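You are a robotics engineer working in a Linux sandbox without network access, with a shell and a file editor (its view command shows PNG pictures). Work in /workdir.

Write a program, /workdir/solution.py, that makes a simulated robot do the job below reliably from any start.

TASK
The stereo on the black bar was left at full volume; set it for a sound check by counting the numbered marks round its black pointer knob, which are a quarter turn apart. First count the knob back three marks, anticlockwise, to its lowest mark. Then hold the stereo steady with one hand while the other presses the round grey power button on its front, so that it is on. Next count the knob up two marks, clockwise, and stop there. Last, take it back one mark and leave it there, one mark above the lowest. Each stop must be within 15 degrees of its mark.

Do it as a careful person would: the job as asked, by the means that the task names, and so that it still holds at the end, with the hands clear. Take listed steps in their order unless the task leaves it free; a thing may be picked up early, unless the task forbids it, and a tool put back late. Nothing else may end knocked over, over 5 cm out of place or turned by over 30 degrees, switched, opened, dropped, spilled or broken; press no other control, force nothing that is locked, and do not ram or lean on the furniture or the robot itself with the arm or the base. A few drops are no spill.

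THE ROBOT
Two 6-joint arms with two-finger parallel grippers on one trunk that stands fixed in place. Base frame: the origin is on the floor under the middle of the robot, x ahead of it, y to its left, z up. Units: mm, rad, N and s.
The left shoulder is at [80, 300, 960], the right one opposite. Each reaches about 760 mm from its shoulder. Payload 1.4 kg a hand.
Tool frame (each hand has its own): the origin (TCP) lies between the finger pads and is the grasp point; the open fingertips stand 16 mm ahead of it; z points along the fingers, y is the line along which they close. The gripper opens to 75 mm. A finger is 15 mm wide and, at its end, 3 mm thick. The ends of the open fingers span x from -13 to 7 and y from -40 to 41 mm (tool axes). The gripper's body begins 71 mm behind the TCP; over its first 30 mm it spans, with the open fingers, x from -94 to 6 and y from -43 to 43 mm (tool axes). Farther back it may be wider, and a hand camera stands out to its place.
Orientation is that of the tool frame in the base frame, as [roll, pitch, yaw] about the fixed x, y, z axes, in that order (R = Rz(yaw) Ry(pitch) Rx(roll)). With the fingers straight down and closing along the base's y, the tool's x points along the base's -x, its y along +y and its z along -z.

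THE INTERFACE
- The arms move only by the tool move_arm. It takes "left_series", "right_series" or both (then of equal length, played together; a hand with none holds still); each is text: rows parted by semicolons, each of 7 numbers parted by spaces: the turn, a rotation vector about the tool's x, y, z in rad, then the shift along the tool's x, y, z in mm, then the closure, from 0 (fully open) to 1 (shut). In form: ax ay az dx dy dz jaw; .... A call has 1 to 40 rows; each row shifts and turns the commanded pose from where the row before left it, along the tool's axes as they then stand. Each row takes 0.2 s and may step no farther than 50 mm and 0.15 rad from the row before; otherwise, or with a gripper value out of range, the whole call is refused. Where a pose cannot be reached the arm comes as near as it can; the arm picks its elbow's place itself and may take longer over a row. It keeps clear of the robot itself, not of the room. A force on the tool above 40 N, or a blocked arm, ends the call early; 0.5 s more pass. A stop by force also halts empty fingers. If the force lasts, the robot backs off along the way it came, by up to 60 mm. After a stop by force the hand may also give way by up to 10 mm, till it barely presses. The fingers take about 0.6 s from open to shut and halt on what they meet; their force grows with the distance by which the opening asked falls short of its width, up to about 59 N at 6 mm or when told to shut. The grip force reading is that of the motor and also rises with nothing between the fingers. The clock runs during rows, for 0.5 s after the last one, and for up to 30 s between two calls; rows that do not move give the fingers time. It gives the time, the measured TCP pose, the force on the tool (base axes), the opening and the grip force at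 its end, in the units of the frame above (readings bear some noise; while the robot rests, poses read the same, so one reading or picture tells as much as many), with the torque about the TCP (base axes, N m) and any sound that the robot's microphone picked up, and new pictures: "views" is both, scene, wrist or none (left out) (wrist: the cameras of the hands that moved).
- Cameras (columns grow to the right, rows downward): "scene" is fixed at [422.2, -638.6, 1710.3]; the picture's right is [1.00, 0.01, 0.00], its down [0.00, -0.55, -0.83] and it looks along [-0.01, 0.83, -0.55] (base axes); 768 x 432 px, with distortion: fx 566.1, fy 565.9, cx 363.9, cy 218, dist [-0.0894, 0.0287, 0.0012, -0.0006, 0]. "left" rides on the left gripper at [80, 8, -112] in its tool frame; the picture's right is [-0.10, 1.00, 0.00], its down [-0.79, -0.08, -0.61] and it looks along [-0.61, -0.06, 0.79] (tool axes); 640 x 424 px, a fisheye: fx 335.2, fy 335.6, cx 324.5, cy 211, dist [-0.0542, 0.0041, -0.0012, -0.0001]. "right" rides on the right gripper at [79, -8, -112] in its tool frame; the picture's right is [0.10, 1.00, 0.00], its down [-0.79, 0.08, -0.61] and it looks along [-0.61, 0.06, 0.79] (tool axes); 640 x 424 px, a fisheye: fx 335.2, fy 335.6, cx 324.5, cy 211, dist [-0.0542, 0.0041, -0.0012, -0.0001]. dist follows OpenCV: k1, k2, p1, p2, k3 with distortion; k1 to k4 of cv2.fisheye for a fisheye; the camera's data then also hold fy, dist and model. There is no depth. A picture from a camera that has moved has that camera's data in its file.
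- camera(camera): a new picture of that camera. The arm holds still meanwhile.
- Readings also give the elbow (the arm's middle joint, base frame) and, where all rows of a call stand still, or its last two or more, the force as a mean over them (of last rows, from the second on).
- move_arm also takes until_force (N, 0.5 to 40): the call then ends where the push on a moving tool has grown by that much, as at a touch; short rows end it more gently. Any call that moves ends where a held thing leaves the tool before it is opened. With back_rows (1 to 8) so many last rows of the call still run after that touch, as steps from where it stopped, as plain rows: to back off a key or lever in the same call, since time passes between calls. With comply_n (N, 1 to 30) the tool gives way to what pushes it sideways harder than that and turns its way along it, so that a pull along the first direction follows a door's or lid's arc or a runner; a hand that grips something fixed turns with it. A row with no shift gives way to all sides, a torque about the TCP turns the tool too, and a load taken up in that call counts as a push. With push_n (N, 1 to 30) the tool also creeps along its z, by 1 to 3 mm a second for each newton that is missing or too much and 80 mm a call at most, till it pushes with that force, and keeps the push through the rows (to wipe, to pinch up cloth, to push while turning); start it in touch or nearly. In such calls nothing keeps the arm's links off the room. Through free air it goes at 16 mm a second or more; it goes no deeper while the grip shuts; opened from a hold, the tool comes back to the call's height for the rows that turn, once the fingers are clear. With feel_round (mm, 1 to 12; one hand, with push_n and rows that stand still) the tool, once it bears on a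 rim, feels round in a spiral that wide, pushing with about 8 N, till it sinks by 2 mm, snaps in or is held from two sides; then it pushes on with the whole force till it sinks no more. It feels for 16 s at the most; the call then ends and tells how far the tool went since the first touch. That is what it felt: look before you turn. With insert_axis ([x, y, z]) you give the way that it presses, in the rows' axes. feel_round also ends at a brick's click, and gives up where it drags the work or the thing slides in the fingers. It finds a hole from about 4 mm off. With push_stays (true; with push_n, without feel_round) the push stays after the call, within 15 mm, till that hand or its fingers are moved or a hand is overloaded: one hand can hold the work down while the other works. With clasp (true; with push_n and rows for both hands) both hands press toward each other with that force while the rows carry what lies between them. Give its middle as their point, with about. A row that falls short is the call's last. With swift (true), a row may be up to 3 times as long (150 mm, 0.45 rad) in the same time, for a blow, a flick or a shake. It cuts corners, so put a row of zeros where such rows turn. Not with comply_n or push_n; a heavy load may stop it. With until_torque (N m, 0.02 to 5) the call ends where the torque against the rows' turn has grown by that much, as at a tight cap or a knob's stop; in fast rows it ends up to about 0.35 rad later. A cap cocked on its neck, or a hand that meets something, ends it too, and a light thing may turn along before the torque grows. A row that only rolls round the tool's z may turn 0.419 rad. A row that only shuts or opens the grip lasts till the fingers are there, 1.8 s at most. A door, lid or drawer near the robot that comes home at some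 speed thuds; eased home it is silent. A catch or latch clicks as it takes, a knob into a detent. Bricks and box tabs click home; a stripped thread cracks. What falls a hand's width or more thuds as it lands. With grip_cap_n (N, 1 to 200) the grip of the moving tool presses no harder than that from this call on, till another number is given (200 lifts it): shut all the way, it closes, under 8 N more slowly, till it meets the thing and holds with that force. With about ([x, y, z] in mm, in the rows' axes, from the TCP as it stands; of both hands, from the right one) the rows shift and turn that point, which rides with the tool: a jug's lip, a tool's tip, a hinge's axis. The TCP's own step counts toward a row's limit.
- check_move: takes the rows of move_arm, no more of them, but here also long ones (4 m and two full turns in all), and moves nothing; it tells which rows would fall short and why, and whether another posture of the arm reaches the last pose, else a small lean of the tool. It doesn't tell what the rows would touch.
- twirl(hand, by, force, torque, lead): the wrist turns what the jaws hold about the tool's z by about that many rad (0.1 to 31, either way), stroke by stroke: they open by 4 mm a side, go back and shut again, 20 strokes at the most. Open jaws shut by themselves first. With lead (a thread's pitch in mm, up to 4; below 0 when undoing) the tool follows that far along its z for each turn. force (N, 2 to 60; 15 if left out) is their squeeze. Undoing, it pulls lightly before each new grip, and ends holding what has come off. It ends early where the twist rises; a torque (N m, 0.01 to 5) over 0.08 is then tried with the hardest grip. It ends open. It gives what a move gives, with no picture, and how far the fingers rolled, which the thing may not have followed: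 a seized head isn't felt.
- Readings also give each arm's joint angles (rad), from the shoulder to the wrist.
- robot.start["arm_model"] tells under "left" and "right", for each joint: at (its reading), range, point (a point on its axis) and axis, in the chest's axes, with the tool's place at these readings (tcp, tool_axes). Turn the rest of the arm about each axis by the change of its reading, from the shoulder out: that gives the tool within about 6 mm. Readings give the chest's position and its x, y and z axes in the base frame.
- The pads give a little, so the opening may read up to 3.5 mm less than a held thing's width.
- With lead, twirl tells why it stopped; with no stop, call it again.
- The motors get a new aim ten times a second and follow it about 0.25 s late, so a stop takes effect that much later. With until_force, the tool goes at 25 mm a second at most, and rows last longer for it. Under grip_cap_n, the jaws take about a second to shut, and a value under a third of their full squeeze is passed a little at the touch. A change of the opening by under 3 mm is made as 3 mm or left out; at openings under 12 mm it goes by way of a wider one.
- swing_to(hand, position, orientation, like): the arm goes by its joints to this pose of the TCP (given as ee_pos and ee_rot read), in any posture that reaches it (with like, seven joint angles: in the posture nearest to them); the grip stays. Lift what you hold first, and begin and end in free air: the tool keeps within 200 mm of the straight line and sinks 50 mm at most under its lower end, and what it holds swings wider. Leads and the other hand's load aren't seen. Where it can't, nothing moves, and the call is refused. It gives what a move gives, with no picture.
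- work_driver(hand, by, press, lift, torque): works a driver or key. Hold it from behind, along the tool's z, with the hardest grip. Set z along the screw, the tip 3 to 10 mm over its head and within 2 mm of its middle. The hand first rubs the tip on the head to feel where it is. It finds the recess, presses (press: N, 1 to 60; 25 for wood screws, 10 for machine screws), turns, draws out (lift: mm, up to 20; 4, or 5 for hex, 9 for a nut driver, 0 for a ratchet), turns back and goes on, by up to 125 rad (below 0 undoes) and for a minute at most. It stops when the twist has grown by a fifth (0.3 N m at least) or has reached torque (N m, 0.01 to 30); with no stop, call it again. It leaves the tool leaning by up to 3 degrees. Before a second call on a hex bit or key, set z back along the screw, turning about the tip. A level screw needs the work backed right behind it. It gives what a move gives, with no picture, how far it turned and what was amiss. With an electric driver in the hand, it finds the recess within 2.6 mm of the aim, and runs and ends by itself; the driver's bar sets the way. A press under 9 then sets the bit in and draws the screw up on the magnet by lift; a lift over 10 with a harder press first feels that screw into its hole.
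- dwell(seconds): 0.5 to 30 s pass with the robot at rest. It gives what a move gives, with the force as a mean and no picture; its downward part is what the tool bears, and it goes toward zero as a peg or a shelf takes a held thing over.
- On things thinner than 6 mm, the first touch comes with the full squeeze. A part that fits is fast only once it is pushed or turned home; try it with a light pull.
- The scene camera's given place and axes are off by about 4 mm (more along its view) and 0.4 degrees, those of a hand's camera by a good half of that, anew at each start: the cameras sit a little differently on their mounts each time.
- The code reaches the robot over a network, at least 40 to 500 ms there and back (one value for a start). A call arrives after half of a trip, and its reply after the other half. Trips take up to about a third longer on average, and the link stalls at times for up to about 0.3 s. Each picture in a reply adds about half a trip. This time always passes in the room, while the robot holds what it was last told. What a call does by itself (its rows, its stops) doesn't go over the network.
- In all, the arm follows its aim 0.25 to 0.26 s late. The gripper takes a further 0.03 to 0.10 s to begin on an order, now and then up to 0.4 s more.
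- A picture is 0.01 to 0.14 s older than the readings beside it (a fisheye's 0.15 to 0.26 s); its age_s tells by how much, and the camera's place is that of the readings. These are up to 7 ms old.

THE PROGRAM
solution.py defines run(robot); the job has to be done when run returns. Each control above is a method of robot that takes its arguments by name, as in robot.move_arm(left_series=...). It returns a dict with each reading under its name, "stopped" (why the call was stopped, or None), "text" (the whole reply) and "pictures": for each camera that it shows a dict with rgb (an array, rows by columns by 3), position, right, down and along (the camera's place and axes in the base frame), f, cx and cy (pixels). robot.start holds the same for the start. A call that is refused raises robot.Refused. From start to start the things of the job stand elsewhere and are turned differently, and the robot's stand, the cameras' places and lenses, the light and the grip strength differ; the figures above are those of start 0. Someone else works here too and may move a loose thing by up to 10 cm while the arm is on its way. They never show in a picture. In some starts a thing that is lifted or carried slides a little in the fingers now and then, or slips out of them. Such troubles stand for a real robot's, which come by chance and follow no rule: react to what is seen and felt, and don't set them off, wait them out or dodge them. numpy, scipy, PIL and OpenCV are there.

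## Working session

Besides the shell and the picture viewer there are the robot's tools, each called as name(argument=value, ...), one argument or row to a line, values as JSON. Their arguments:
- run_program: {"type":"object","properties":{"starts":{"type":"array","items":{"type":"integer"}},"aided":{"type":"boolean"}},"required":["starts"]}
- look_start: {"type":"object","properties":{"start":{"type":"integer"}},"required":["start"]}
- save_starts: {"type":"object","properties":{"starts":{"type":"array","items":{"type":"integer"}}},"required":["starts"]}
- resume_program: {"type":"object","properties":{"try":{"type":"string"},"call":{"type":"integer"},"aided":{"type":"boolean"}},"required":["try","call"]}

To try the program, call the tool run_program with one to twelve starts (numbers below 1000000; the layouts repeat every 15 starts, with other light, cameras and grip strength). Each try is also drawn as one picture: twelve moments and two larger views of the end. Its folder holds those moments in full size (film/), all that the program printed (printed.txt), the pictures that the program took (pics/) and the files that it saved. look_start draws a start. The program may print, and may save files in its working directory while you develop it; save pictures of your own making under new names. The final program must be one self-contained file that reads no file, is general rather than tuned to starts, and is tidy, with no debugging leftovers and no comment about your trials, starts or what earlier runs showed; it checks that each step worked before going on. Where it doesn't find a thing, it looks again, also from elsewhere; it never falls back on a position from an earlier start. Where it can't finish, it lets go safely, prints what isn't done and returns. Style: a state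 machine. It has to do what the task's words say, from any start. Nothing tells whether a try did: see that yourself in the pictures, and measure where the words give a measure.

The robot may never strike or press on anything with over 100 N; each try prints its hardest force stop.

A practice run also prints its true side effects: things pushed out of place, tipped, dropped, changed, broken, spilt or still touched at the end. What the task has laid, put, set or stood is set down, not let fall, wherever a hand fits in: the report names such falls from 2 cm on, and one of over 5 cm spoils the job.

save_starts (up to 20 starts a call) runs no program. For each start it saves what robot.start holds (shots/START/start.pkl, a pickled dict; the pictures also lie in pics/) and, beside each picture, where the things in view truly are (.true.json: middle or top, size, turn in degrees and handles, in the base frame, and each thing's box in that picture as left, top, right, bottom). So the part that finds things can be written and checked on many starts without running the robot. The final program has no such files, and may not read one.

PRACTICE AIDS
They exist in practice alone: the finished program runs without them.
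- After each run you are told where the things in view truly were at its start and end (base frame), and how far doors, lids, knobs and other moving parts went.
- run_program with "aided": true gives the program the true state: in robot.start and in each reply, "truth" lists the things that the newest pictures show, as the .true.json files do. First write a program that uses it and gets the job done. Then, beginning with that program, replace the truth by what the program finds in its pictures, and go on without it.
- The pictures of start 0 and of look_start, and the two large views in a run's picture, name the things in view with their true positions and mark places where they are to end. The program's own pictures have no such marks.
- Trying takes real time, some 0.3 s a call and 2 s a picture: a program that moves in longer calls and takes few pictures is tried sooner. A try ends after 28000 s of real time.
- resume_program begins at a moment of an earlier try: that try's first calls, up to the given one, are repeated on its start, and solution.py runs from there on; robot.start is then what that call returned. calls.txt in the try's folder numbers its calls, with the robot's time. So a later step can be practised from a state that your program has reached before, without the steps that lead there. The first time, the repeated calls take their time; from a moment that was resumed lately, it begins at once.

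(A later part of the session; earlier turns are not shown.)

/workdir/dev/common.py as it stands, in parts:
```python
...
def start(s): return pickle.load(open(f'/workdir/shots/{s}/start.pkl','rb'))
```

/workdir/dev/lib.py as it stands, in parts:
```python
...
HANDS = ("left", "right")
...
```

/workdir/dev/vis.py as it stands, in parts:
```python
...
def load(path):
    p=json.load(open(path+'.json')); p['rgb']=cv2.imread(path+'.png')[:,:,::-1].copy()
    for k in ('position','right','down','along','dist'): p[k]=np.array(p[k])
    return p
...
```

```bash
cd /workdir; ls; ls src dev runs; cat src/10_head.py src/20_vision.py
```

```text
dev
pics
runs
shots
solution.py
src
start0
dev:
V.pkl
base.py
build.sh
common.py
edges.pkl
fitpanel.py
kin.py
lib.py
m0.png
m1.png
m2.png
mont.py
scene_fits.pkl
t1.py
t10.py
t11.py
t12.py
t2.py
t3.py
t4.py
t5.py
t6.py
t7.py
t8.py
t9.py
vis.py
z.png
z2.png

runs:
002_start4
003_start19
006_start4

src:
10_head.py
20_vision.py
25_bar.py
30_arm.py
40_plan.py
"""Sets a stereo for a sound check: volume down, power on, two marks up, one back.

The stereo's front panel is found with a model of its edges. Its frame has
x to the right along the front, y into the stereo and z up, with the origin
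in the middle of the front. Knob angles are clockwise from straight up, as
seen from the front. Lengths are in mm.
"""
from itertools import product

import cv2
import numpy as np
from scipy.ndimage import map_coordinates, maximum_filter
from scipy.optimize import least_squares
from scipy.spatial.transform import Rotation

HANDS = ("left", "right")
X, Y, Z = np.eye(3)

# The stereo, in the frame of its panel. Rectangles are left, right, bottom, top.
PANEL = (-194.4, 194.2, -51.3, 47.0)
DISPLAY = (-64.5, 44.5, 10.3, 35.7)
PLAY_KEY = (-54.5, -25.5, -33.6, -20.2)
KEY_HEIGHT = 6.0
POWER_BUTTON = np.array([-160.0, -6.5, -12.0])
KNOB = np.array([145.0, 0.0, -2.0])
KNOB_RADIUS, KNOB_DISC_HEIGHT = 19.5, 4.7
RIDGE_HEIGHT, RIDGE_WIDTH = 22.0, 7.0
STEREO_TOP, STEREO_FOOT = 52.0, -62.0
MARKS = np.radians([-135.0, -45.0, 45.0, 135.0])


class Failed(Exception):
    """A step could not be done."""


# ---------------------------------------------------------------- geometry

def turn(vector):
    return Rotation.from_rotvec(vector).as_matrix()


def turn_vector(matrix):
    return Rotation.from_matrix(matrix).as_rotvec()


def unit(vector):
    return vector / np.linalg.norm(vector, axis=-1, keepdims=True)


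def wrap(angle):
    return (angle + np.pi) % (2 * np.pi) - np.pi


def square_up(columns):
    left, _, right = np.linalg.svd(np.column_stack(columns))
    return left @ right


class Pose:
    """A rigid transform."""

    def __init__(self, R=np.eye(3), p=np.zeros(3)):
        self.R, self.p = R, np.asarray(p, float)

    def __matmul__(self, other):
        return Pose(self.R @ other.R, self.R @ other.p + self.p)

    def __call__(self, points):
        return np.asarray(points) @ self.R.T + self.p

    def inverse(self):
        return Pose(self.R.T, -self.R.T @ self.p)

    def shifted(self, vector):
        return Pose(self.R, self.p + vector)

    def turned(self, vector, about):
        R = turn(vector)
        return Pose(R @ self.R, about + R @ (self.p - about))


def tool_pose(reading, hand):
    R = Rotation.from_euler("xyz", reading[hand + "_ee_rot"]).as_matrix()
    return Pose(R, reading[hand + "_ee_pos"])


# ------------------------------------------------------------------ vision

# Hull of one finger in the tool frame; y counts outward from its pad.
FINGER_HULL = np.array([[10, -2, 19], [10, 6, 19], [-5, -2, 19], [15, 30, -52],
                        [15, 30, -75], [-35, -2, -70], [15, -2, -70]], float)


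class View:
    """A picture with its lens; a hand's own gripper is masked out."""

    def __init__(self, picture, tool=None, opening=0.0):
        self.lens = picture
        self.camera = Pose(square_up([picture[k] for k in ("right", "down", "along")]),
                           picture["position"])
        self.tool, self.opening = tool, opening
        self.rgb = cv2.GaussianBlur(picture["rgb"].astype(np.float32), (0, 0), 0.8)
        self.grey = self.rgb.mean(axis=2)
        self.green = 3 * self.rgb[..., 1] - 1.5 * (self.rgb[..., 0] + self.rgb[..., 2])
        self.shade = np.log(self.grey + 8)
        self.free = np.zeros(self.grey.shape, np.uint8)
        self.free[4:-4, 4:-4] = 1
        if tool is not None:
            self.mount = tool.inverse() @ self.camera
            self.mask_gripper()

    def mask_gripper(self):
        to_camera = self.mount.inverse()
        body = [(x, y, z) for x in (8, -30) for y in (-45, 0, 45) for z in (-62, -100)]
        parts = [(FINGER_HULL + Y * self.opening / 2) * (1, side, 1) for side in (1, -1)]
        for part in parts + [body]:
            hull = cv2.convexHull(self.project(to_camera(part)).astype(np.int32))
            cv2.fillConvexPoly(self.free, hull, 0)
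        self.free = cv2.erode(self.free, np.ones((7, 7)))

    def project(self, points):
        """Pixels of points given in the camera's frame."""
        lens, d = self.lens, self.lens["dist"]
        x, y, z = np.moveaxis(points, -1, 0)
        if lens["model"] == "fisheye":
            radius = np.hypot(x, y) + 1e-9
            angle = np.minimum(np.arctan2(radius, z), 1.5)
            a = angle * angle
            scale = angle * (1 + a * (d[0] + a * (d[1] + a * (d[2] + a * d[3])))) / radius
            x, y = x * scale, y * scale
        else:
            z = np.maximum(z, 0.5 * np.hypot(x, y) + 1e-9)
            x, y = x / z, y / z
            a = x * x + y * y
            scale = 1 + a * (d[0] + a * (d[1] + a * d[4]))
            x, y = (x * scale + 2 * d[2] * x * y + d[3] * (a + 2 * x * x),
                    y * scale + 2 * d[3] * x * y + d[2] * (a + 2 * y * y))
        return np.stack([lens["f"] * x + lens["cx"], lens["fy"] * y + lens["cy"]], axis=-1)

    def ray(self, pixel):
        """Direction of a pixel in the camera's frame."""
        fit = least_squares(lambda v: self.project(np.r_[v, 1.0]) - pixel, np.zeros(2))
        return unit(np.r_[fit.x, 1.0])

    @staticmethod
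    def nearest(image, pixels):
        at = np.rint(pixels).astype(int)
        return image[np.clip(at[..., 1], 0, image.shape[0] - 1),
                     np.clip(at[..., 0], 0, image.shape[1] - 1)]

    @staticmethod
    def sample(image, pixels):
        return map_coordinates(image, [pixels[..., 1], pixels[..., 0]], order=1, mode="nearest")

    def find_edges(self, image, points, along, brighter, reach):
        """Searches across model edges (camera frame) for the steepest rise.

        Gives the pixels found, the edges' normals and the rise there (0: none).
        """
        pixels = self.project(points)
        tangent = unit(self.project(points + along) - pixels)
        normal = tangent[:, ::-1] * (1, -1)
        normal *= np.sign(((self.project(points + brighter) - pixels) * normal).sum(1))[:, None]
        steps = np.arange(-reach - 1, reach + 1.01, 0.5)
        line = pixels[:, None] + normal[:, None] * steps[:, None]
        profile = sum(self.sample(image, line + k * tangent[:, None]) for k in (-1, 0, 1)) / 3
        rise = profile[:, 2:] - profile[:, :-2]
        best = rise[:, 1:-1].argmax(axis=1) + 1
        before, peak, after = (rise[np.arange(len(best)), best + k] for k in (-1, 0, 1))
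        offset = steps[best + 1] + 0.25 * (before - after) / np.minimum(before - 2 * peak + after, -1e-6)
        is_peak = (peak >= before) & (peak >= after)
        return pixels + normal * (offset * is_peak)[:, None], normal, peak * is_peak


def rectangle_edges(rectangle, step):
    """Rows of x, z and the outward normal along a rectangle."""
    left, right, bottom, top = rectangle
    rows = []
    for x in np.linspace(left + 3, right - 3, int((right - left) / step) + 1):
        rows += [(x, bottom, 0, -1), (x, top, 0, 1)]
    for z in np.linspace(bottom + 3, top - 3, int((top - bottom) / step * 1.5) + 1):
        rows += [(left, z, -1, 0), (right, z, 1, 0)]
    return np.array(rows)


class PanelModel:
    """The edges on the stereo's front: outline, display, knob and green key."""

    OUTLINE, SCREEN, DISC, KEY = range(4)

    def __init__(self):
        angles = np.radians(np.arange(0, 360, 9))
        rim = np.column_stack([np.sin(angles), np.cos(angles)])
        parts = [rectangle_edges(PANEL, 10), rectangle_edges(DISPLAY, 6),
                 np.hstack([KNOB[::2] + KNOB_RADIUS * rim, rim]), rectangle_edges(PLAY_KEY, 6)]
        rows = np.vstack(parts)
        self.part = np.concatenate([np.full(len(part), k) for k, part in enumerate(parts)])
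        self.points = np.outer(rows[:, 0], X) + np.outer(rows[:, 1], Z)
        self.outward = np.outer(rows[:, 2], X) + np.outer(rows[:, 3], Z)
        self.height = np.array([0, 0, KNOB_DISC_HEIGHT, KEY_HEIGHT])[self.part]
        self.brighter = self.outward * np.array([-1, 1, 1, -1])[self.part, None]

    def silhouette(self, seen):
        """The edge points for a camera that has the panel at pose `seen`."""
        far_side = ((seen.inverse().p - self.points) * self.outward).sum(axis=1) < 0
        return self.points - np.outer(self.height * far_side, Y)

    def score(self, view, rotations, positions, band):
        """How well each of many panel poses (camera frame) matches the picture."""
        use = np.flatnonzero(self.part != self.KEY)[::2]
        step = self.brighter[use] * band
        pixels = [view.project(np.einsum("kij,nj->kni", rotations, self.points[use] + side)
                               + positions[:, None]) for side in (step, -step)]
        contrast = view.nearest(view.shade, pixels[0]) - view.nearest(view.shade, pixels[1])
        free = view.nearest(view.free, pixels[0]) * view.nearest(view.free, pixels[1])
        weight = np.where(self.part[use] == self.OUTLINE, 1.0, 2.0)
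        return (np.tanh(contrast / 0.5) * free) @ weight / weight.sum()

    def edges(self, view, seen, reach):
        points = self.silhouette(seen)
        arguments = (seen(points), np.cross(self.outward, Y) @ seen.R.T, self.brighter @ seen.R.T, reach)
        pixels, normals, rise = view.find_edges(view.grey, *arguments)
        key = self.part == self.KEY
        pixels[key], _, rise[key] = (found[key] for found in view.find_edges(view.green, *arguments))
        visible = view.nearest(view.free, view.project(seen(points))) > 0
        return points, pixels, normals, visible, visible & (rise > 2)

    def refine(self, view, seen, expected, lean):
        """Fits the pose to the edges. `lean` is the likely error of `expected`'s axes."""
        pixels_per_mm = view.lens["f"] / np.linalg.norm(seen.p)
        for reach in np.clip(pixels_per_mm * np.array([4, 3, 2.5, 1.5, 1]), 2, 5).round():
            points, pixels, normals, visible, found = self.edges(view, seen, reach)

            def moved(x, base=seen):
                return Pose(turn(x[:3] / 200) @ base.R, base.p + x[3:])

            def misses(pose):
                return ((view.project(pose(points)) - pixels) * normals).sum(axis=1)

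            def residual(x):
                pose = moved(x)
                miss = misses(pose)[found] / (reach / 5)
                robust = np.sign(miss) * np.sqrt(np.log1p(miss * miss))
                return np.r_[robust, turn_vector(expected.R.T @ pose.R) / lean, 0.02 * x]

            seen = moved(least_squares(residual, np.zeros(6), max_nfev=12).x)
        return Sighting(view, seen, self.part, visible, found & (np.abs(misses(seen)) < 0.8))

    def search(self, view):
        """Looks for the panel anywhere within the robot's reach, starting from green spots."""
        greenness = cv2.GaussianBlur((view.rgb[..., 1] - view.rgb[..., ::2].max(axis=2))
                                     / (view.grey + 30), (0, 0), 1.0) * view.free
        rows, columns = np.nonzero((greenness == maximum_filter(greenness, 25)) & (greenness > 0.03))
        key = np.array([np.mean(PLAY_KEY[:2]), -KEY_HEIGHT, np.mean(PLAY_KEY[2:])])
        rolls = (0.0,) if view.tool is None else np.radians([-6, -3, 0, 3, 6])
        guesses = []
        for k in np.argsort(-greenness[rows, columns])[:12]:
            ray = view.ray(np.array([columns[k], rows[k]]))
            spots = np.outer(np.geomspace(100, 2500, 110), ray)
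            room = view.camera(spots)
            spots = spots[(np.abs(room - (600, 0, 1050)) < (450, 650, 350)).all(axis=1)]
            if not len(spots):
                continue
            axes = np.array([turn(ray * roll) @ view.camera.R.T @ turn(Z * yaw)
                             for yaw in np.radians(np.arange(-170, -9, 2.5)) for roll in rolls])
            axes = axes[axes[:, :, 1] @ ray > 0.1]
            if not len(axes):
                continue
            rotations = np.repeat(axes, len(spots), axis=0)
            positions = np.tile(spots, (len(axes), 1)) - rotations @ key
            scores = self.score(view, rotations, positions, 5.0)
            guesses.append(self.polish(view, Pose(rotations[scores.argmax()], positions[scores.argmax()])))
        guesses.sort(key=lambda guess: -guess[0])
        lean = np.radians([1.0, 1.5, 10.0] if view.tool is None else [4.0, 4.0, 10.0])
        return best_of([self.refine(view, pose, pose, lean) for _, pose in guesses[:3]])

    def polish(self, view, seen):
        """Improves a rough pose by ever finer grids over place and heading; gives score and pose."""
        grid = np.array(list(product((-2, -1, 0, 1, 2), repeat=4)))
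        for size in (1.0, 0.5):
            rotations = seen.R @ turn(np.outer(grid[:, 3], Z) * 0.03 * size)
            positions = seen.p + size * (grid[:, :2] @ [3 * X, 3 * Y] + np.outer(grid[:, 2], 0.015 * seen.p))
            scores = self.score(view, rotations, positions, 4.0)
            seen = Pose(rotations[scores.argmax()], positions[scores.argmax()])
        return scores.max(), seen

    def track(self, view, expected, span):
        """Finds the panel near the expected pose; the camera may be turned by up to `span`."""
        grid = np.linspace(-span, span, 2 * int(np.ceil(span / 0.014)) + 1)
        turns = turn(np.array(list(product(grid, grid, 0.8 * grid[::2]))))
        rotations = np.tile(turns @ expected.R, (3, 1, 1))
        positions = np.vstack([turns @ (expected.p + depth * expected.R[:, 1]) for depth in (-12, 0, 12)])
        scores = self.score(view, rotations, positions, 3.0)
        start = Pose(rotations[scores.argmax()], positions[scores.argmax()])
        return best_of([self.refine(view, pose, expected, np.radians(3.0)) for pose in (start, expected)])


class Sighting:
    """The panel as fitted in one picture."""

    def __init__(self, view, seen, part, visible, matched):
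        self.view, self.seen = view, seen
        self.matches = int(matched.sum())
        self.share = self.matches / max(int(visible.sum()), 1)
        inner = part != PanelModel.OUTLINE
        self.good = (self.matches >= 45 and self.share > 0.55 and matched[inner].sum() >= 10
                     and matched[inner].sum() > 0.4 * visible[inner].sum())

    def patch(self, image, points):
        """Values of an image at panel points, and which of them are in plain view."""
        pixels = self.view.project(self.seen(points))
        return self.view.sample(image, pixels), self.view.nearest(self.view.free, pixels) > 0


def best_of(sightings):
    return max((s for s in sightings if s.good), key=lambda s: s.matches, default=None)
```

```bash
cd /workdir; cat src/25_bar.py src/30_arm.py src/40_plan.py; cat dev/build.sh dev/common.py dev/mont.py
```

```text
def find_bar_edge(view, panel):
    """The bar's front edge as (inward normal, offset) in the panel's frame, or None.

    Going outward over the bar's top, the edge is the first long straight line
    at which the picture darkens. Missing it gives a slat below, which errs on the safe side.
    """
    seen = view.camera.inverse() @ panel
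    eye = seen.inverse().p
    along, depths = np.arange(-340.0, 341, 8), np.arange(40.0, -340, -2)
    grid = along[:, None] * X + depths[:, None, None] * Y + STEREO_FOOT * Z
    best_energy, edge = 0.0, None
    for angle in np.radians(np.arange(-25, 25.1, 0.5)):
        R = turn(Z * angle)
        points = grid @ R.T
        pixels = view.project(seen(points))
        usable = view.nearest(view.free, pixels) > 0
        for height in (0, 30, 60, 90, 115):
            above = points + (eye - points) * height / (eye[2] - STEREO_FOOT)
            usable &= (np.abs(above[..., 0]) > 212) | (above[..., 1] < -10)
        shade = view.sample(view.shade, pixels)
        usable = usable[:-4] & usable[4:]
        drops = np.ma.median(np.ma.array(shade[:-4] - shade[4:], mask=~usable), axis=1).filled(0)
        drops *= usable.sum(axis=1) >= 16
        energy, lines = np.tanh((drops / 0.3) ** 2).sum(), np.flatnonzero(drops > 0.17)
        if energy > best_energy and len(lines):
            best_energy, edge = energy, (R @ Y, depths[lines[0] + 4])
    return edge


# -------------------------------------------------------------- kinematics

# Balls (x, y, z, radius) that enclose a hand, in its tool frame.
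FINGER_BALLS = np.array([[-2, 4, -8, 10], [-6, 9, -33, 17], [-8, 11, -58, 20],
                         [-45, 8, -68, 16], [-78, 8, -68, 16]], float)
HAND_BALLS = np.array([[x, y, -86, 19] for x in (-10, -44, -78) for y in (-27, 27)]
                      + [[-44, 0, -120, 33], [-44, 0, -160, 36], [10, 0, -118, 10],
                         [35, 0, -118, 10], [58, 0, -118, 10]], float)
CAMERA_RADIUS = 19.0


class Arm:
    """Forward and inverse kinematics: yaw, three pitch joints, wrist swing and roll."""

    def __init__(self, start, hand):
        model = start["arm_model"][hand]
        self.joints = [k for k, axis in enumerate(model["axis"]) if np.any(axis)]
        self.limits = np.array(model["range"])[self.joints]
        chest = Pose(square_up(start["chest axes"]), start["chest position"])
        upright = np.array([0, 0, 0, 0, np.pi / 2, 0])
        moved, points, axes = chest, [], []
        for k, angle in zip(self.joints, upright):
            axis, point = unit(np.array(model["axis"][k])), np.array(model["point"][k])
            points.append(moved(point))
            axes.append(moved.R @ axis)
            moved = moved @ Pose().turned(axis * (angle - model["at"][k]), point)
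        base, shoulder, elbow, wrist, swing, roll = points
        self.side = np.sign(axes[0][2])
        self.base = np.array([base[0], base[1], shoulder[2]])
        self.offset = shoulder[0] - base[0]
        self.upper = elbow[2] - shoulder[2]
        self.fore = np.linalg.norm(wrist - elbow)
        self.kink = np.arctan2(elbow[0] - wrist[0], wrist[2] - elbow[2])
        self.link = swing[2] - wrist[2]
        self.tcp = (moved(model["tcp"]) - (roll[0], roll[1], swing[2])) * (1, 0, 1)
        eye = tool_pose(start, hand).inverse()(start["pictures"][hand]["position"])
        self.camera_ball = np.r_[eye + (5, 0, -7), CAMERA_RADIUS]

    def chain(self, q):
        """The tool's pose and the places of shoulder, elbow, wrist and wrist motor."""
        def pitched(angle):
            return np.array([np.sin(angle), 0, np.cos(angle)])

        plane = Pose(turn(Z * self.side * q[0]), self.base)
        pitch = q[1] + q[2] + q[3]
        shoulder = X * self.offset
        elbow = shoulder + self.upper * pitched(q[1])
        wrist = elbow + self.fore * pitched(q[1] + q[2] - self.kink)
        centre = wrist + self.link * pitched(pitch)
        R = Rotation.from_euler("YXZ", [pitch, self.side * (q[4] - np.pi / 2), self.side * q[5]]).as_matrix()
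        motor = centre + 62 * pitched(pitch - np.pi / 2)
        return plane @ Pose(R, centre + R @ self.tcp), plane([shoulder, elbow, wrist, motor])

    def tool(self, q):
        return self.chain(q)[0]

    def solve(self, tool):
        """Joint angles for a tool pose, elbow up, and how far (rad) they are from any limit."""
        centre = tool(-self.tcp) - self.base
        yaw = np.arctan2(centre[1], centre[0])
        M = turn(-Z * yaw) @ tool.R
        pitch = np.arctan2(M[0, 2], M[2, 2]) % (2 * np.pi)
        swing, roll = np.arcsin(np.clip(-M[1, 2], -1, 1)), np.arctan2(M[1, 0], M[1, 1])
        out = np.hypot(centre[0], centre[1]) - self.offset - self.link * np.sin(pitch)
        up = centre[2] - self.link * np.cos(pitch)
        cosine = (out * out + up * up - self.upper ** 2 - self.fore ** 2) / (2 * self.upper * self.fore)
        bend = np.arccos(np.clip(cosine, -1, 1))
        lift = np.arctan2(out, up) - np.arctan2(self.fore * np.sin(bend), self.upper + self.fore * np.cos(bend))
        q = np.array([self.side * yaw, lift, bend + self.kink, pitch - lift - bend - self.kink,
                      np.pi / 2 + self.side * swing, self.side * roll])
        stretch = (1 - cosine) * 1.3
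        return q, min(stretch, np.pi / 2 - abs(swing) - 0.25,
                      (q - self.limits[:, 0]).min(), (self.limits[:, 1] - q).min())

    def balls(self, q, opening):
        """Centres and radii of balls round the arm; the fingertips' ends are left out."""
        tool, (shoulder, elbow, wrist, motor) = self.chain(q)
        finger = FINGER_BALLS + (0, opening / 2, 0, 0)
        hand = np.vstack([finger, finger * (1, -1, 1, 1), HAND_BALLS, self.camera_ball])
        links = np.vstack([np.linspace(shoulder, elbow, 5), np.linspace(elbow, wrist, 6)[1:], motor])
        return np.vstack([tool(hand[:, :3]), links]), np.r_[hand[:, 3], np.full(len(links), 42.0)]


# ---------------------------------------------------------------- planning

GRIP_POINT = np.array([-1.0, 0.0, 9.0])    # tool point that is put on the knob's axis
FINGERTIP = np.array([2.0, 0.0, 15.0])     # tool point that presses
GRIP_DEPTH = 15.0                          # the grip point's distance from the panel
KNOB_OPENING = 62.0
STANDOFF = 28.0
STROKE = np.pi / 4                         # the hand rolls this far to either side of upright


def facing(tilt, yaw=0.0, roll=0.0):
    """Tool axes that point into the stereo, tilted down, with the camera underneath."""
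    upright = np.column_stack([-Z, -X, Y])
    return turn(Z * yaw) @ turn(-X * tilt) @ turn(Y * roll) @ upright


def placed(R, tool_point, target):
    return Pose(R, target - R @ tool_point)


def knob_pose(tilt, roll, standoff=0.0):
    """The tool at the knob, rolled round the knob's axis."""
    return placed(turn(Y * roll) @ facing(tilt), GRIP_POINT, KNOB - Y * (GRIP_DEPTH + standoff))


def box_distance(points, low, high):
    beyond = np.maximum(np.subtract(low, points), np.subtract(points, high))
    return np.linalg.norm(np.maximum(beyond, 0), axis=1) + np.minimum(beyond.max(axis=1), 0)


class Site:
    """The stereo, the bar under it and the room kept free for the speakers beside it."""

    FAR = 1e4

    def __init__(self, panel, bar_edge):
        self.panel, self.to_panel = panel, panel.inverse()
        self.inward, self.edge = bar_edge

    def clearance(self, centres, radii, bar_everywhere=False):
        far, points = self.FAR, self.to_panel(centres)
        on_bar = np.column_stack([np.abs(points[:, 0]), points @ self.inward - self.edge, points[:, 2]])
        distances = [
            box_distance(points, (-200, 0, STEREO_FOOT), (200, 260, STEREO_TOP)),
            box_distance(points, (-72, 12, 0), (72, 140, 74)),
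            box_distance(on_bar, (-far, -far if bar_everywhere else 0, -far), (far, far, STEREO_FOOT)),
            box_distance(on_bar, (345, 20, -far), (far, far, 290))]
        return (np.min(distances, axis=0) - radii).min()

    def ease(self, arm, poses, opening, wanted=(0.25, 25.0)):
        """1 for poses with the wanted joint travel and clearance to spare, below 0 if impossible."""
        worst = 1.0
        for pose in poses:
            q, spare = arm.solve(self.panel @ pose)
            worst = min(worst, spare / wanted[0])
            if worst < 0:
                break
            centres, radii = arm.balls(q, opening)
            tips = radii <= FINGER_BALLS[0, 3]
            tips[2 * len(FINGER_BALLS):] = False
            worst = min(worst, self.clearance(centres[~tips], radii[~tips]) / wanted[1])
        return worst


def plan_knob(site, arms):
    """The hand and the tilt with which a stroke on the knob has most to spare."""
    options = []
    for hand, tilt in product(HANDS, np.radians(np.arange(-5, 41, 2.5))):
        poses = [knob_pose(tilt, roll, standoff) for standoff in (0, 45)
                 for roll in np.linspace(-STROKE - 0.1, STROKE + 0.1, 5)]
        ease = site.ease(arms[hand], poses, KNOB_OPENING)
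        options.append((ease - 0.2 * abs(tilt - 0.45), ease, hand, tilt))
    return max(options)


#!/bin/bash
cd /workdir; cat src/[0-9]*.py > dev/lib.py
import sys,pickle,json,time; sys.path.insert(0,'/workdir/dev')
from lib import *
def truth(s):
    T={}
    for c in ('scene','left','right'):
        for t in json.load(open(f'/workdir/shots/{s}/pics/000_{c}.true.json'))['things']: T[t['name']]=t
    return T
def true_panel(T):
    K=np.array(T['stereo volume knob']['pivot']); ax=unit(np.array(T['stereo volume knob']['axis']))
    st=T['stereo']; R=turn(Z*np.radians(st['yaw']))
    return Pose(R,K-R@KNOB)
def start(s): return pickle.load(open(f'/workdir/shots/{s}/start.pkl','rb'))
import sys,pickle,cv2,numpy as np
log=pickle.load(open(sys.argv[1],'rb'))
ids=[int(a) for a in sys.argv[3:]]
ims=[]
for i in ids:
    r=log[i]; im=r['pictures'][r['hand']]['rgb'][::-1,::-1,::-1]
    im=(255*(im/255.)**0.7).astype(np.uint8); cv2.putText(im,str(i),(10,30),0,1,(0,255,255),2); ims.append(im)
while len(ims)%3: ims.append(ims[0]*0)
cv2.imwrite(sys.argv[2],np.vstack([np.hstack(ims[i:i+3]) for i in range(0,len(ims),3)]))
```

```bash
cd /workdir; diff <(cat dev/lib.py) solution.py | head -120; cat dev/t10.py; cat shots/4/pics/000_scene.true.json | head -c 3000
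```

```text
505a506,535
> import pickle
> def run(robot):
>     r=robot.start; M=PanelModel(); v=View(r['pictures']['scene']); g=M.search(v); P=v.camera@g.seen
>     h='right'; arm=Arm(r,h); log=[]
>     def swing(T):
>         return robot.swing_to(hand=h,position=list(T.p),orientation=list(Rotation.from_matrix(T.R).as_euler('xyz')))
>     def rec(tag,r,cmd):
>         T=tool_pose(r,h); q=np.array(r[h+'_joint angles'])[arm.joints]
>         print(f'{tag:10s}',r['clock'],(P.R.T@(T.p-cmd.p)).round(1),np.degrees(P.R.T@turn_vector(T.R@cmd.R.T)).round(1),((q-arm.solve(cmd)[0])*1000).round().astype(int),r[h+'_wrist_force'],r['stopped'] or '')
>         r['hand']=h; r['cmd']=(cmd.R,cmd.p); r['tag']=tag; log.append(r)
>     def rows(cmd,poses,jaw=0):
>         out=[]
>         for p in poses:
>             d=cmd.inverse()@p; out.append(' '.join('%.5f'%x for x in np.r_[turn_vector(d.R),d.p,jaw])); cmd=p
>         return '; '.join(out)
>     swing(arm.tool(np.array([0,-0.65,1.95,0.95,np.pi/2,0])))
>     cmd=P@knob_pose(0.44,0,60); rec('swing',swing(cmd),cmd)
>     def go(tag,poses,views='wrist'):
>         nonlocal cmd
>         r=robot.move_arm(right_series=rows(cmd,poses),views=views); cmd=poses[-1]; rec(tag,r,cmd)
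>     go('still',[cmd]); 
>     rec('dwell',robot.dwell(seconds=2),cmd)
>     for ax,name in ((X,'x'),(Z,'z'),(Y,'y')):
>         for d in (2,2,2,2,-2,-2,-2,-2,-2,-2,15,-11):
>             go(f'{name}{d}',[cmd.shifted(P.R@ax*d)])
>     a=0
>     for b in (0.8,-0.8,-0.75,-0.7,0.8,0.75,0.7,0):
>         n=int(abs(b-a)/0.1)+1
>         go(f'roll{b}',[P@knob_pose(0.44,x,60) for x in np.linspace(a,b,n+1)[1:]]); a=b
>     pickle.dump(log,open('log.pkl','wb'))
from common import *
F=pickle.load(open('scene_fits.pkl','rb')); E=pickle.load(open('edges.pkl','rb'))
for s in range(15):
    d=start(s); P=true_panel(truth(s)); arms={h:Arm(d,h) for h in HANDS}
    t=time.time(); a=plan_knob(Site(P,E[s]),arms); t=time.time()-t; b=plan_knob(Site(P,(Y,-220)),arms)
    print(s,P(KNOB).round(),'edge known: %.2f %s %.1f'%(a[1],a[2],np.degrees(a[3])),' bar far out: %.2f %s %.1f'%(b[1],b[2],np.degrees(b[3])),round(t,1))
    site=Site(P,E[s])
    for h in HANDS:
        print('    ',h,' '.join('%5.2f'%site.ease(arms[h],[knob_pose(t,r,so) for so in (0,45) for r in np.linspace(-STROKE-.1,STROKE+.1,5)],62) for t in np.radians(np.arange(-10,41,5))))
{"time_s": 0.0, "things": [{"name": "stereo volume knob", "centre": [621.0, -126.0, 1095.0], "handles": [[614.0, -127.0, 1095.0]], "moves": "turns", "axis": [0.99, 0.12, 0.0], "pivot": [629.0, -125.0, 1095.0], "now": 270.0, "shut_open": [0.0, 270.0], "box": [397, 163, 410, 178]}, {"name": "stereo", "centre": [741.0, 34.0, 1097.0], "size": [400.0, 260.0, 124.0], "yaw": -83.0, "tilt": 0, "foot_top_z": [1035.0, 1159.0], "box": [222, 108, 414, 268]}, {"name": "stereo power button", "centre": [589.0, 177.0, 1085.0], "handles": [[586.0, 177.0, 1085.0]], "moves": "slides", "axis": [0.99, 0.12, 0.0], "now": -0.0, "shut_open": [0.0, 3.0], "box": [315, 243, 323,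 252]}, {"name": "stereo play button", "centre": [603.0, 58.0, 1070.0], "handles": [[600.0, 57.0, 1070.0]], "moves": "slides", "axis": [0.99, 0.12, 0.0], "now": -0.0, "shut_open": [0.0, 3.0], "box": [350, 213, 360, 225]}, {"name": "stereo rewind button", "centre": [611.0, -2.0, 1070.0], "handles": [[607.0, -2.0, 1070.0]], "moves": "slides", "axis": [0.99, 0.12, 0.0], "now": -0.0, "shut_open": [0.0, 3.0], "box": [367, 200, 376, 211]}, {"name": "loudspeaker", "centre": [670.0, 500.0, 1135.0], "size": [170.0, 150.0, 200.0], "yaw": -90.0, "tilt": 0, "foot_top_z": [1035.0, 1235.0], "box": [73, 223, 227, 382]}]}
```

View /workdir/start0/pics/000_scene.png

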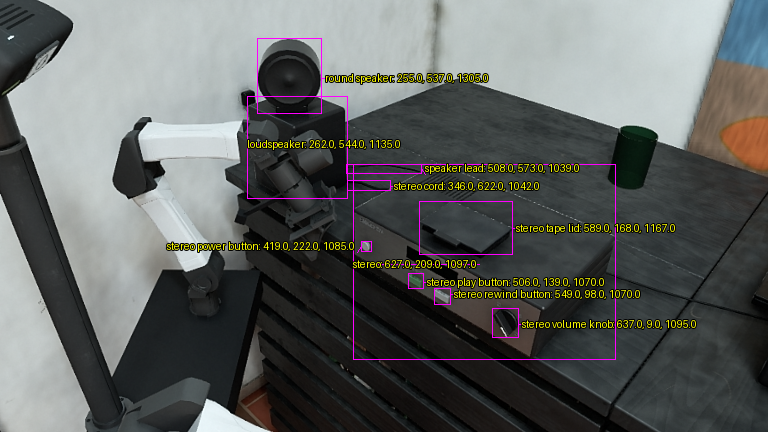

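```bash
cd /workdir; python3 - <<'E'
import pickle
log=pickle.load(open('runs/003_start19/log.pkl','rb'))
for i,r in enumerate(log): print(i,r.get('hand'),r.get(r.get('hand','right')+'_width'), list(r.get('pictures',{}).keys()))
print(log[3]['text'])
log=pickle.load(open('runs/002_start4/log.pkl','rb'))
for i,r in enumerate(log): print(i,r.get('hand'),r.get(r.get('hand','right')+'_width'), list(r.get('pictures',{}).keys()))
E
python3 dev/mont.py runs/003_start19/log.pkl dev/m0.png 0 2 4 6 8 10; nproc
```

```text
0 right 74.9 ['right']
1 right 74.9 ['right']
2 right 56.2 ['right']
3 right 37.8 ['right']
4 right 19.1 ['right']
5 right 0.0 ['right']
6 right 74.9 ['right']
7 right 74.9 ['right']
8 right 74.9 ['right']
9 right 74.9 ['right']
10 right 74.9 ['right']
11 right 74.9 ['right']
12 right 74.9 ['right']
13 right 74.9 ['right']
14 right 74.9 ['right']
15 right 74.9 ['right']
16 left 74.9 ['left']
17 left 74.9 ['left']
18 left 56.2 ['left']
19 left 37.8 ['left']
20 left 19.1 ['left']
21 left 0.0 ['left']
22 left 74.9 ['left']
23 left 74.9 ['left']
24 left 0.0 ['left']
25 left 0.0 ['left']
26 left 74.9 ['left']
27 left 74.9 ['left']
28 left 74.9 ['left']
clock: 12.0
left_ee_pos: [302.0, 299.7, 1097.1]
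left_ee_rot: [3.14, 0.773, 3.138]
left_wrist_force: [-1.1, 1.6, -4.3]
left_mean force: [-1.11, 1.29, -3.97]
left_moment: [0.02, -0.13, -0.05]
left_width: 74.9
left_grasp_force: 0.1
left_joint angles: [0.002, -0.553, 0.0, 1.89, 1.031, 1.571, -0.002]
left_elbow: [-58.9, 300.1, 1184.9]
right_ee_pos: [576.9, -76.7, 1089.0]
right_ee_rot: [-3.142, 0.978, -3.016]
right_wrist_force: [-5.0, -3.4, -3.5]
right_mean force: [-7.2, -3.95, -4.52]
right_moment: [0.02, -0.06, 0.03]
right_width: 37.8
right_grasp_force: 0.1
right_joint angles: [0.476, 0.532, 0.0, 0.979, 0.681, 1.861, 0.202]
right_elbow: [197.0, -229.0, 1186.9]
right joints allow a turn about the tool's z of: [1.745, -2.269]
chest position: [0.0, 0.0, 960.0]
chest axes: [[1.0, 0.0, 0.0], [0.0, 1.0, 0.0], [0.0, 0.0, 1.0]]
0 None 75.1 ['right']
1 None 75.1 ['right']
2 None 75.1 ['right']
3 None 75.1 ['right']
4 None 75.1 ['scene', 'right']
5 None 75.1 ['scene', 'right']
6 None 75.1 ['scene', 'right']
7 None 75.1 ['right']
2
```

View /workdir/dev/m0.png

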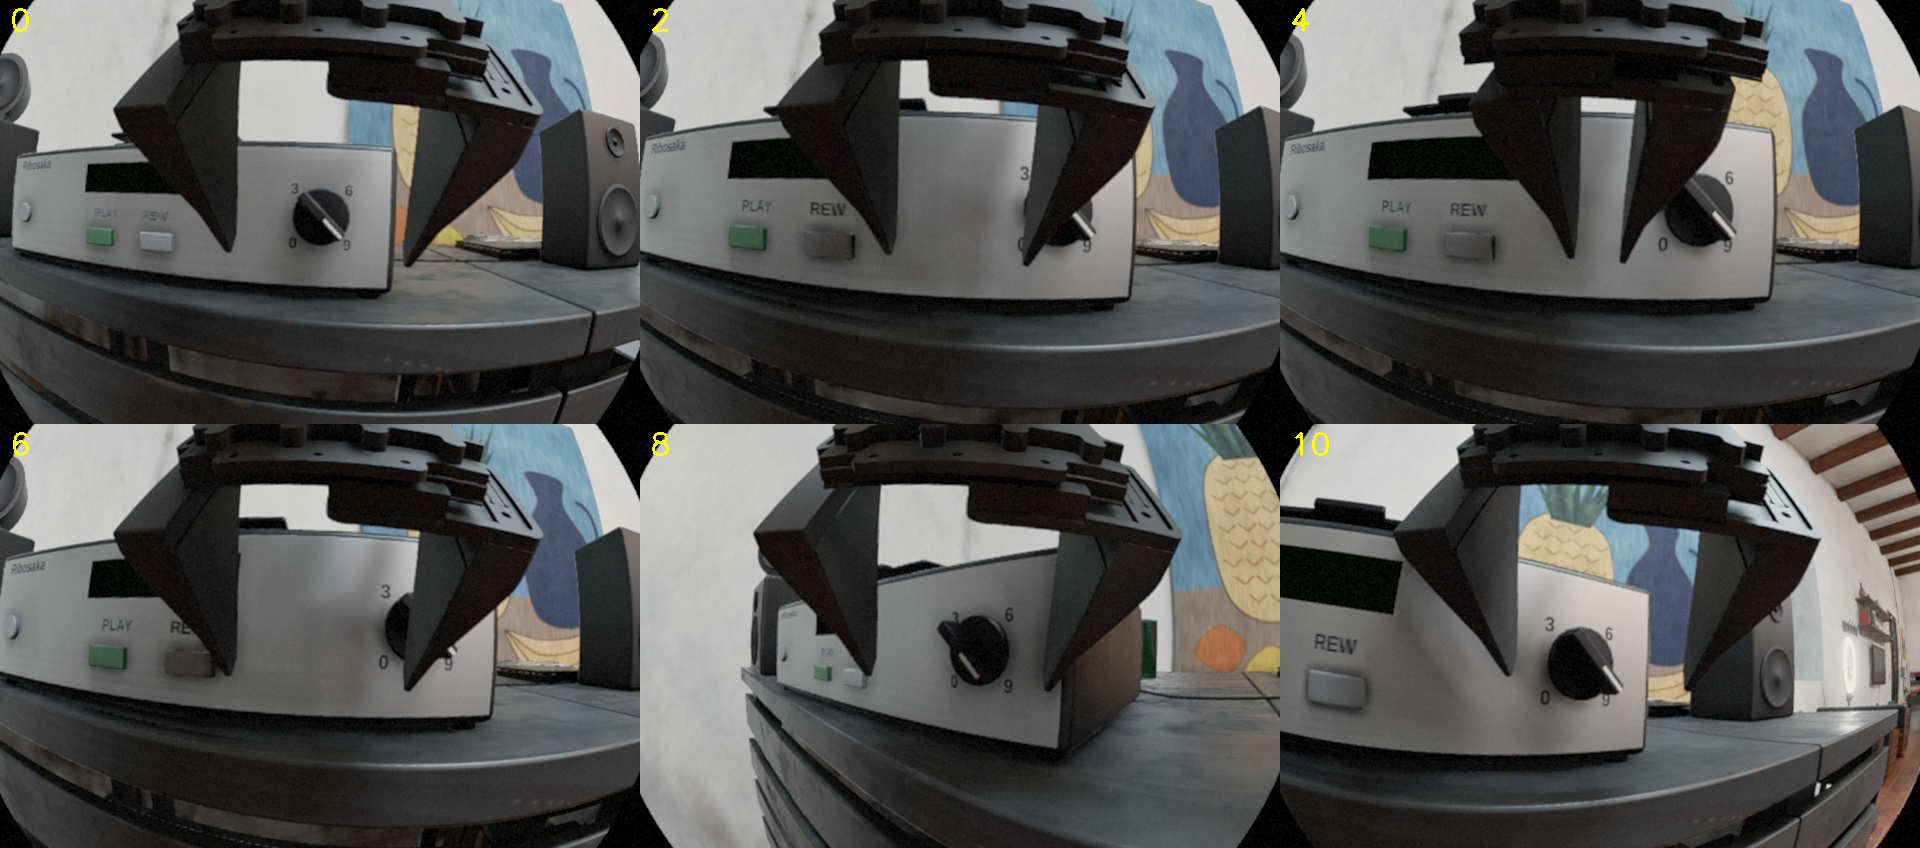

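```bash
cd /workdir; cat > dev/z1.py <<'E'
from common import *
log=pickle.load(open('../runs/003_start19/log.pkl','rb'))
ims=[]
for i in (3,6,10):
    r=log[i]; im=r['pictures'][r['hand']]['rgb'][::-1,::-1,::-1]
    im=(255*(im/255.)**0.5).astype(np.uint8)[40:290,100:550]
    ims.append(cv2.resize(im,None,fx=2.2,fy=2.2,interpolation=cv2.INTER_CUBIC))
r=pickle.load(open('../runs/006_start4/log.pkl','rb'))[0 if 0 else 1]
im=r['pictures']['right']['rgb'][::-1,::-1,::-1]; im=(255*(im/255.)**0.5).astype(np.uint8)[40:290,100:550]; ims.append(cv2.resize(im,None,fx=2.2,fy=2.2,interpolation=cv2.INTER_CUBIC))
cv2.imwrite('z.png',np.vstack([np.hstack(ims[:2]),np.hstack(ims[2:])]))
ims=[]
for s in range(12):
    d=start(s)
    for h in HANDS:
        im=d['pictures'][h]['rgb'][::-1,::-1,::-1]; ims.append(cv2.resize((255*(im/255.)**0.6).astype(np.uint8),None,fx=.5,fy=.5,interpolation=cv2.INTER_AREA))
cv2.imwrite('z2.png',np.vstack([np.hstack(ims[i:i+6]) for i in range(0,24,6)]))
E
cd dev; python3 z1.py
```

```text
(no output)
```

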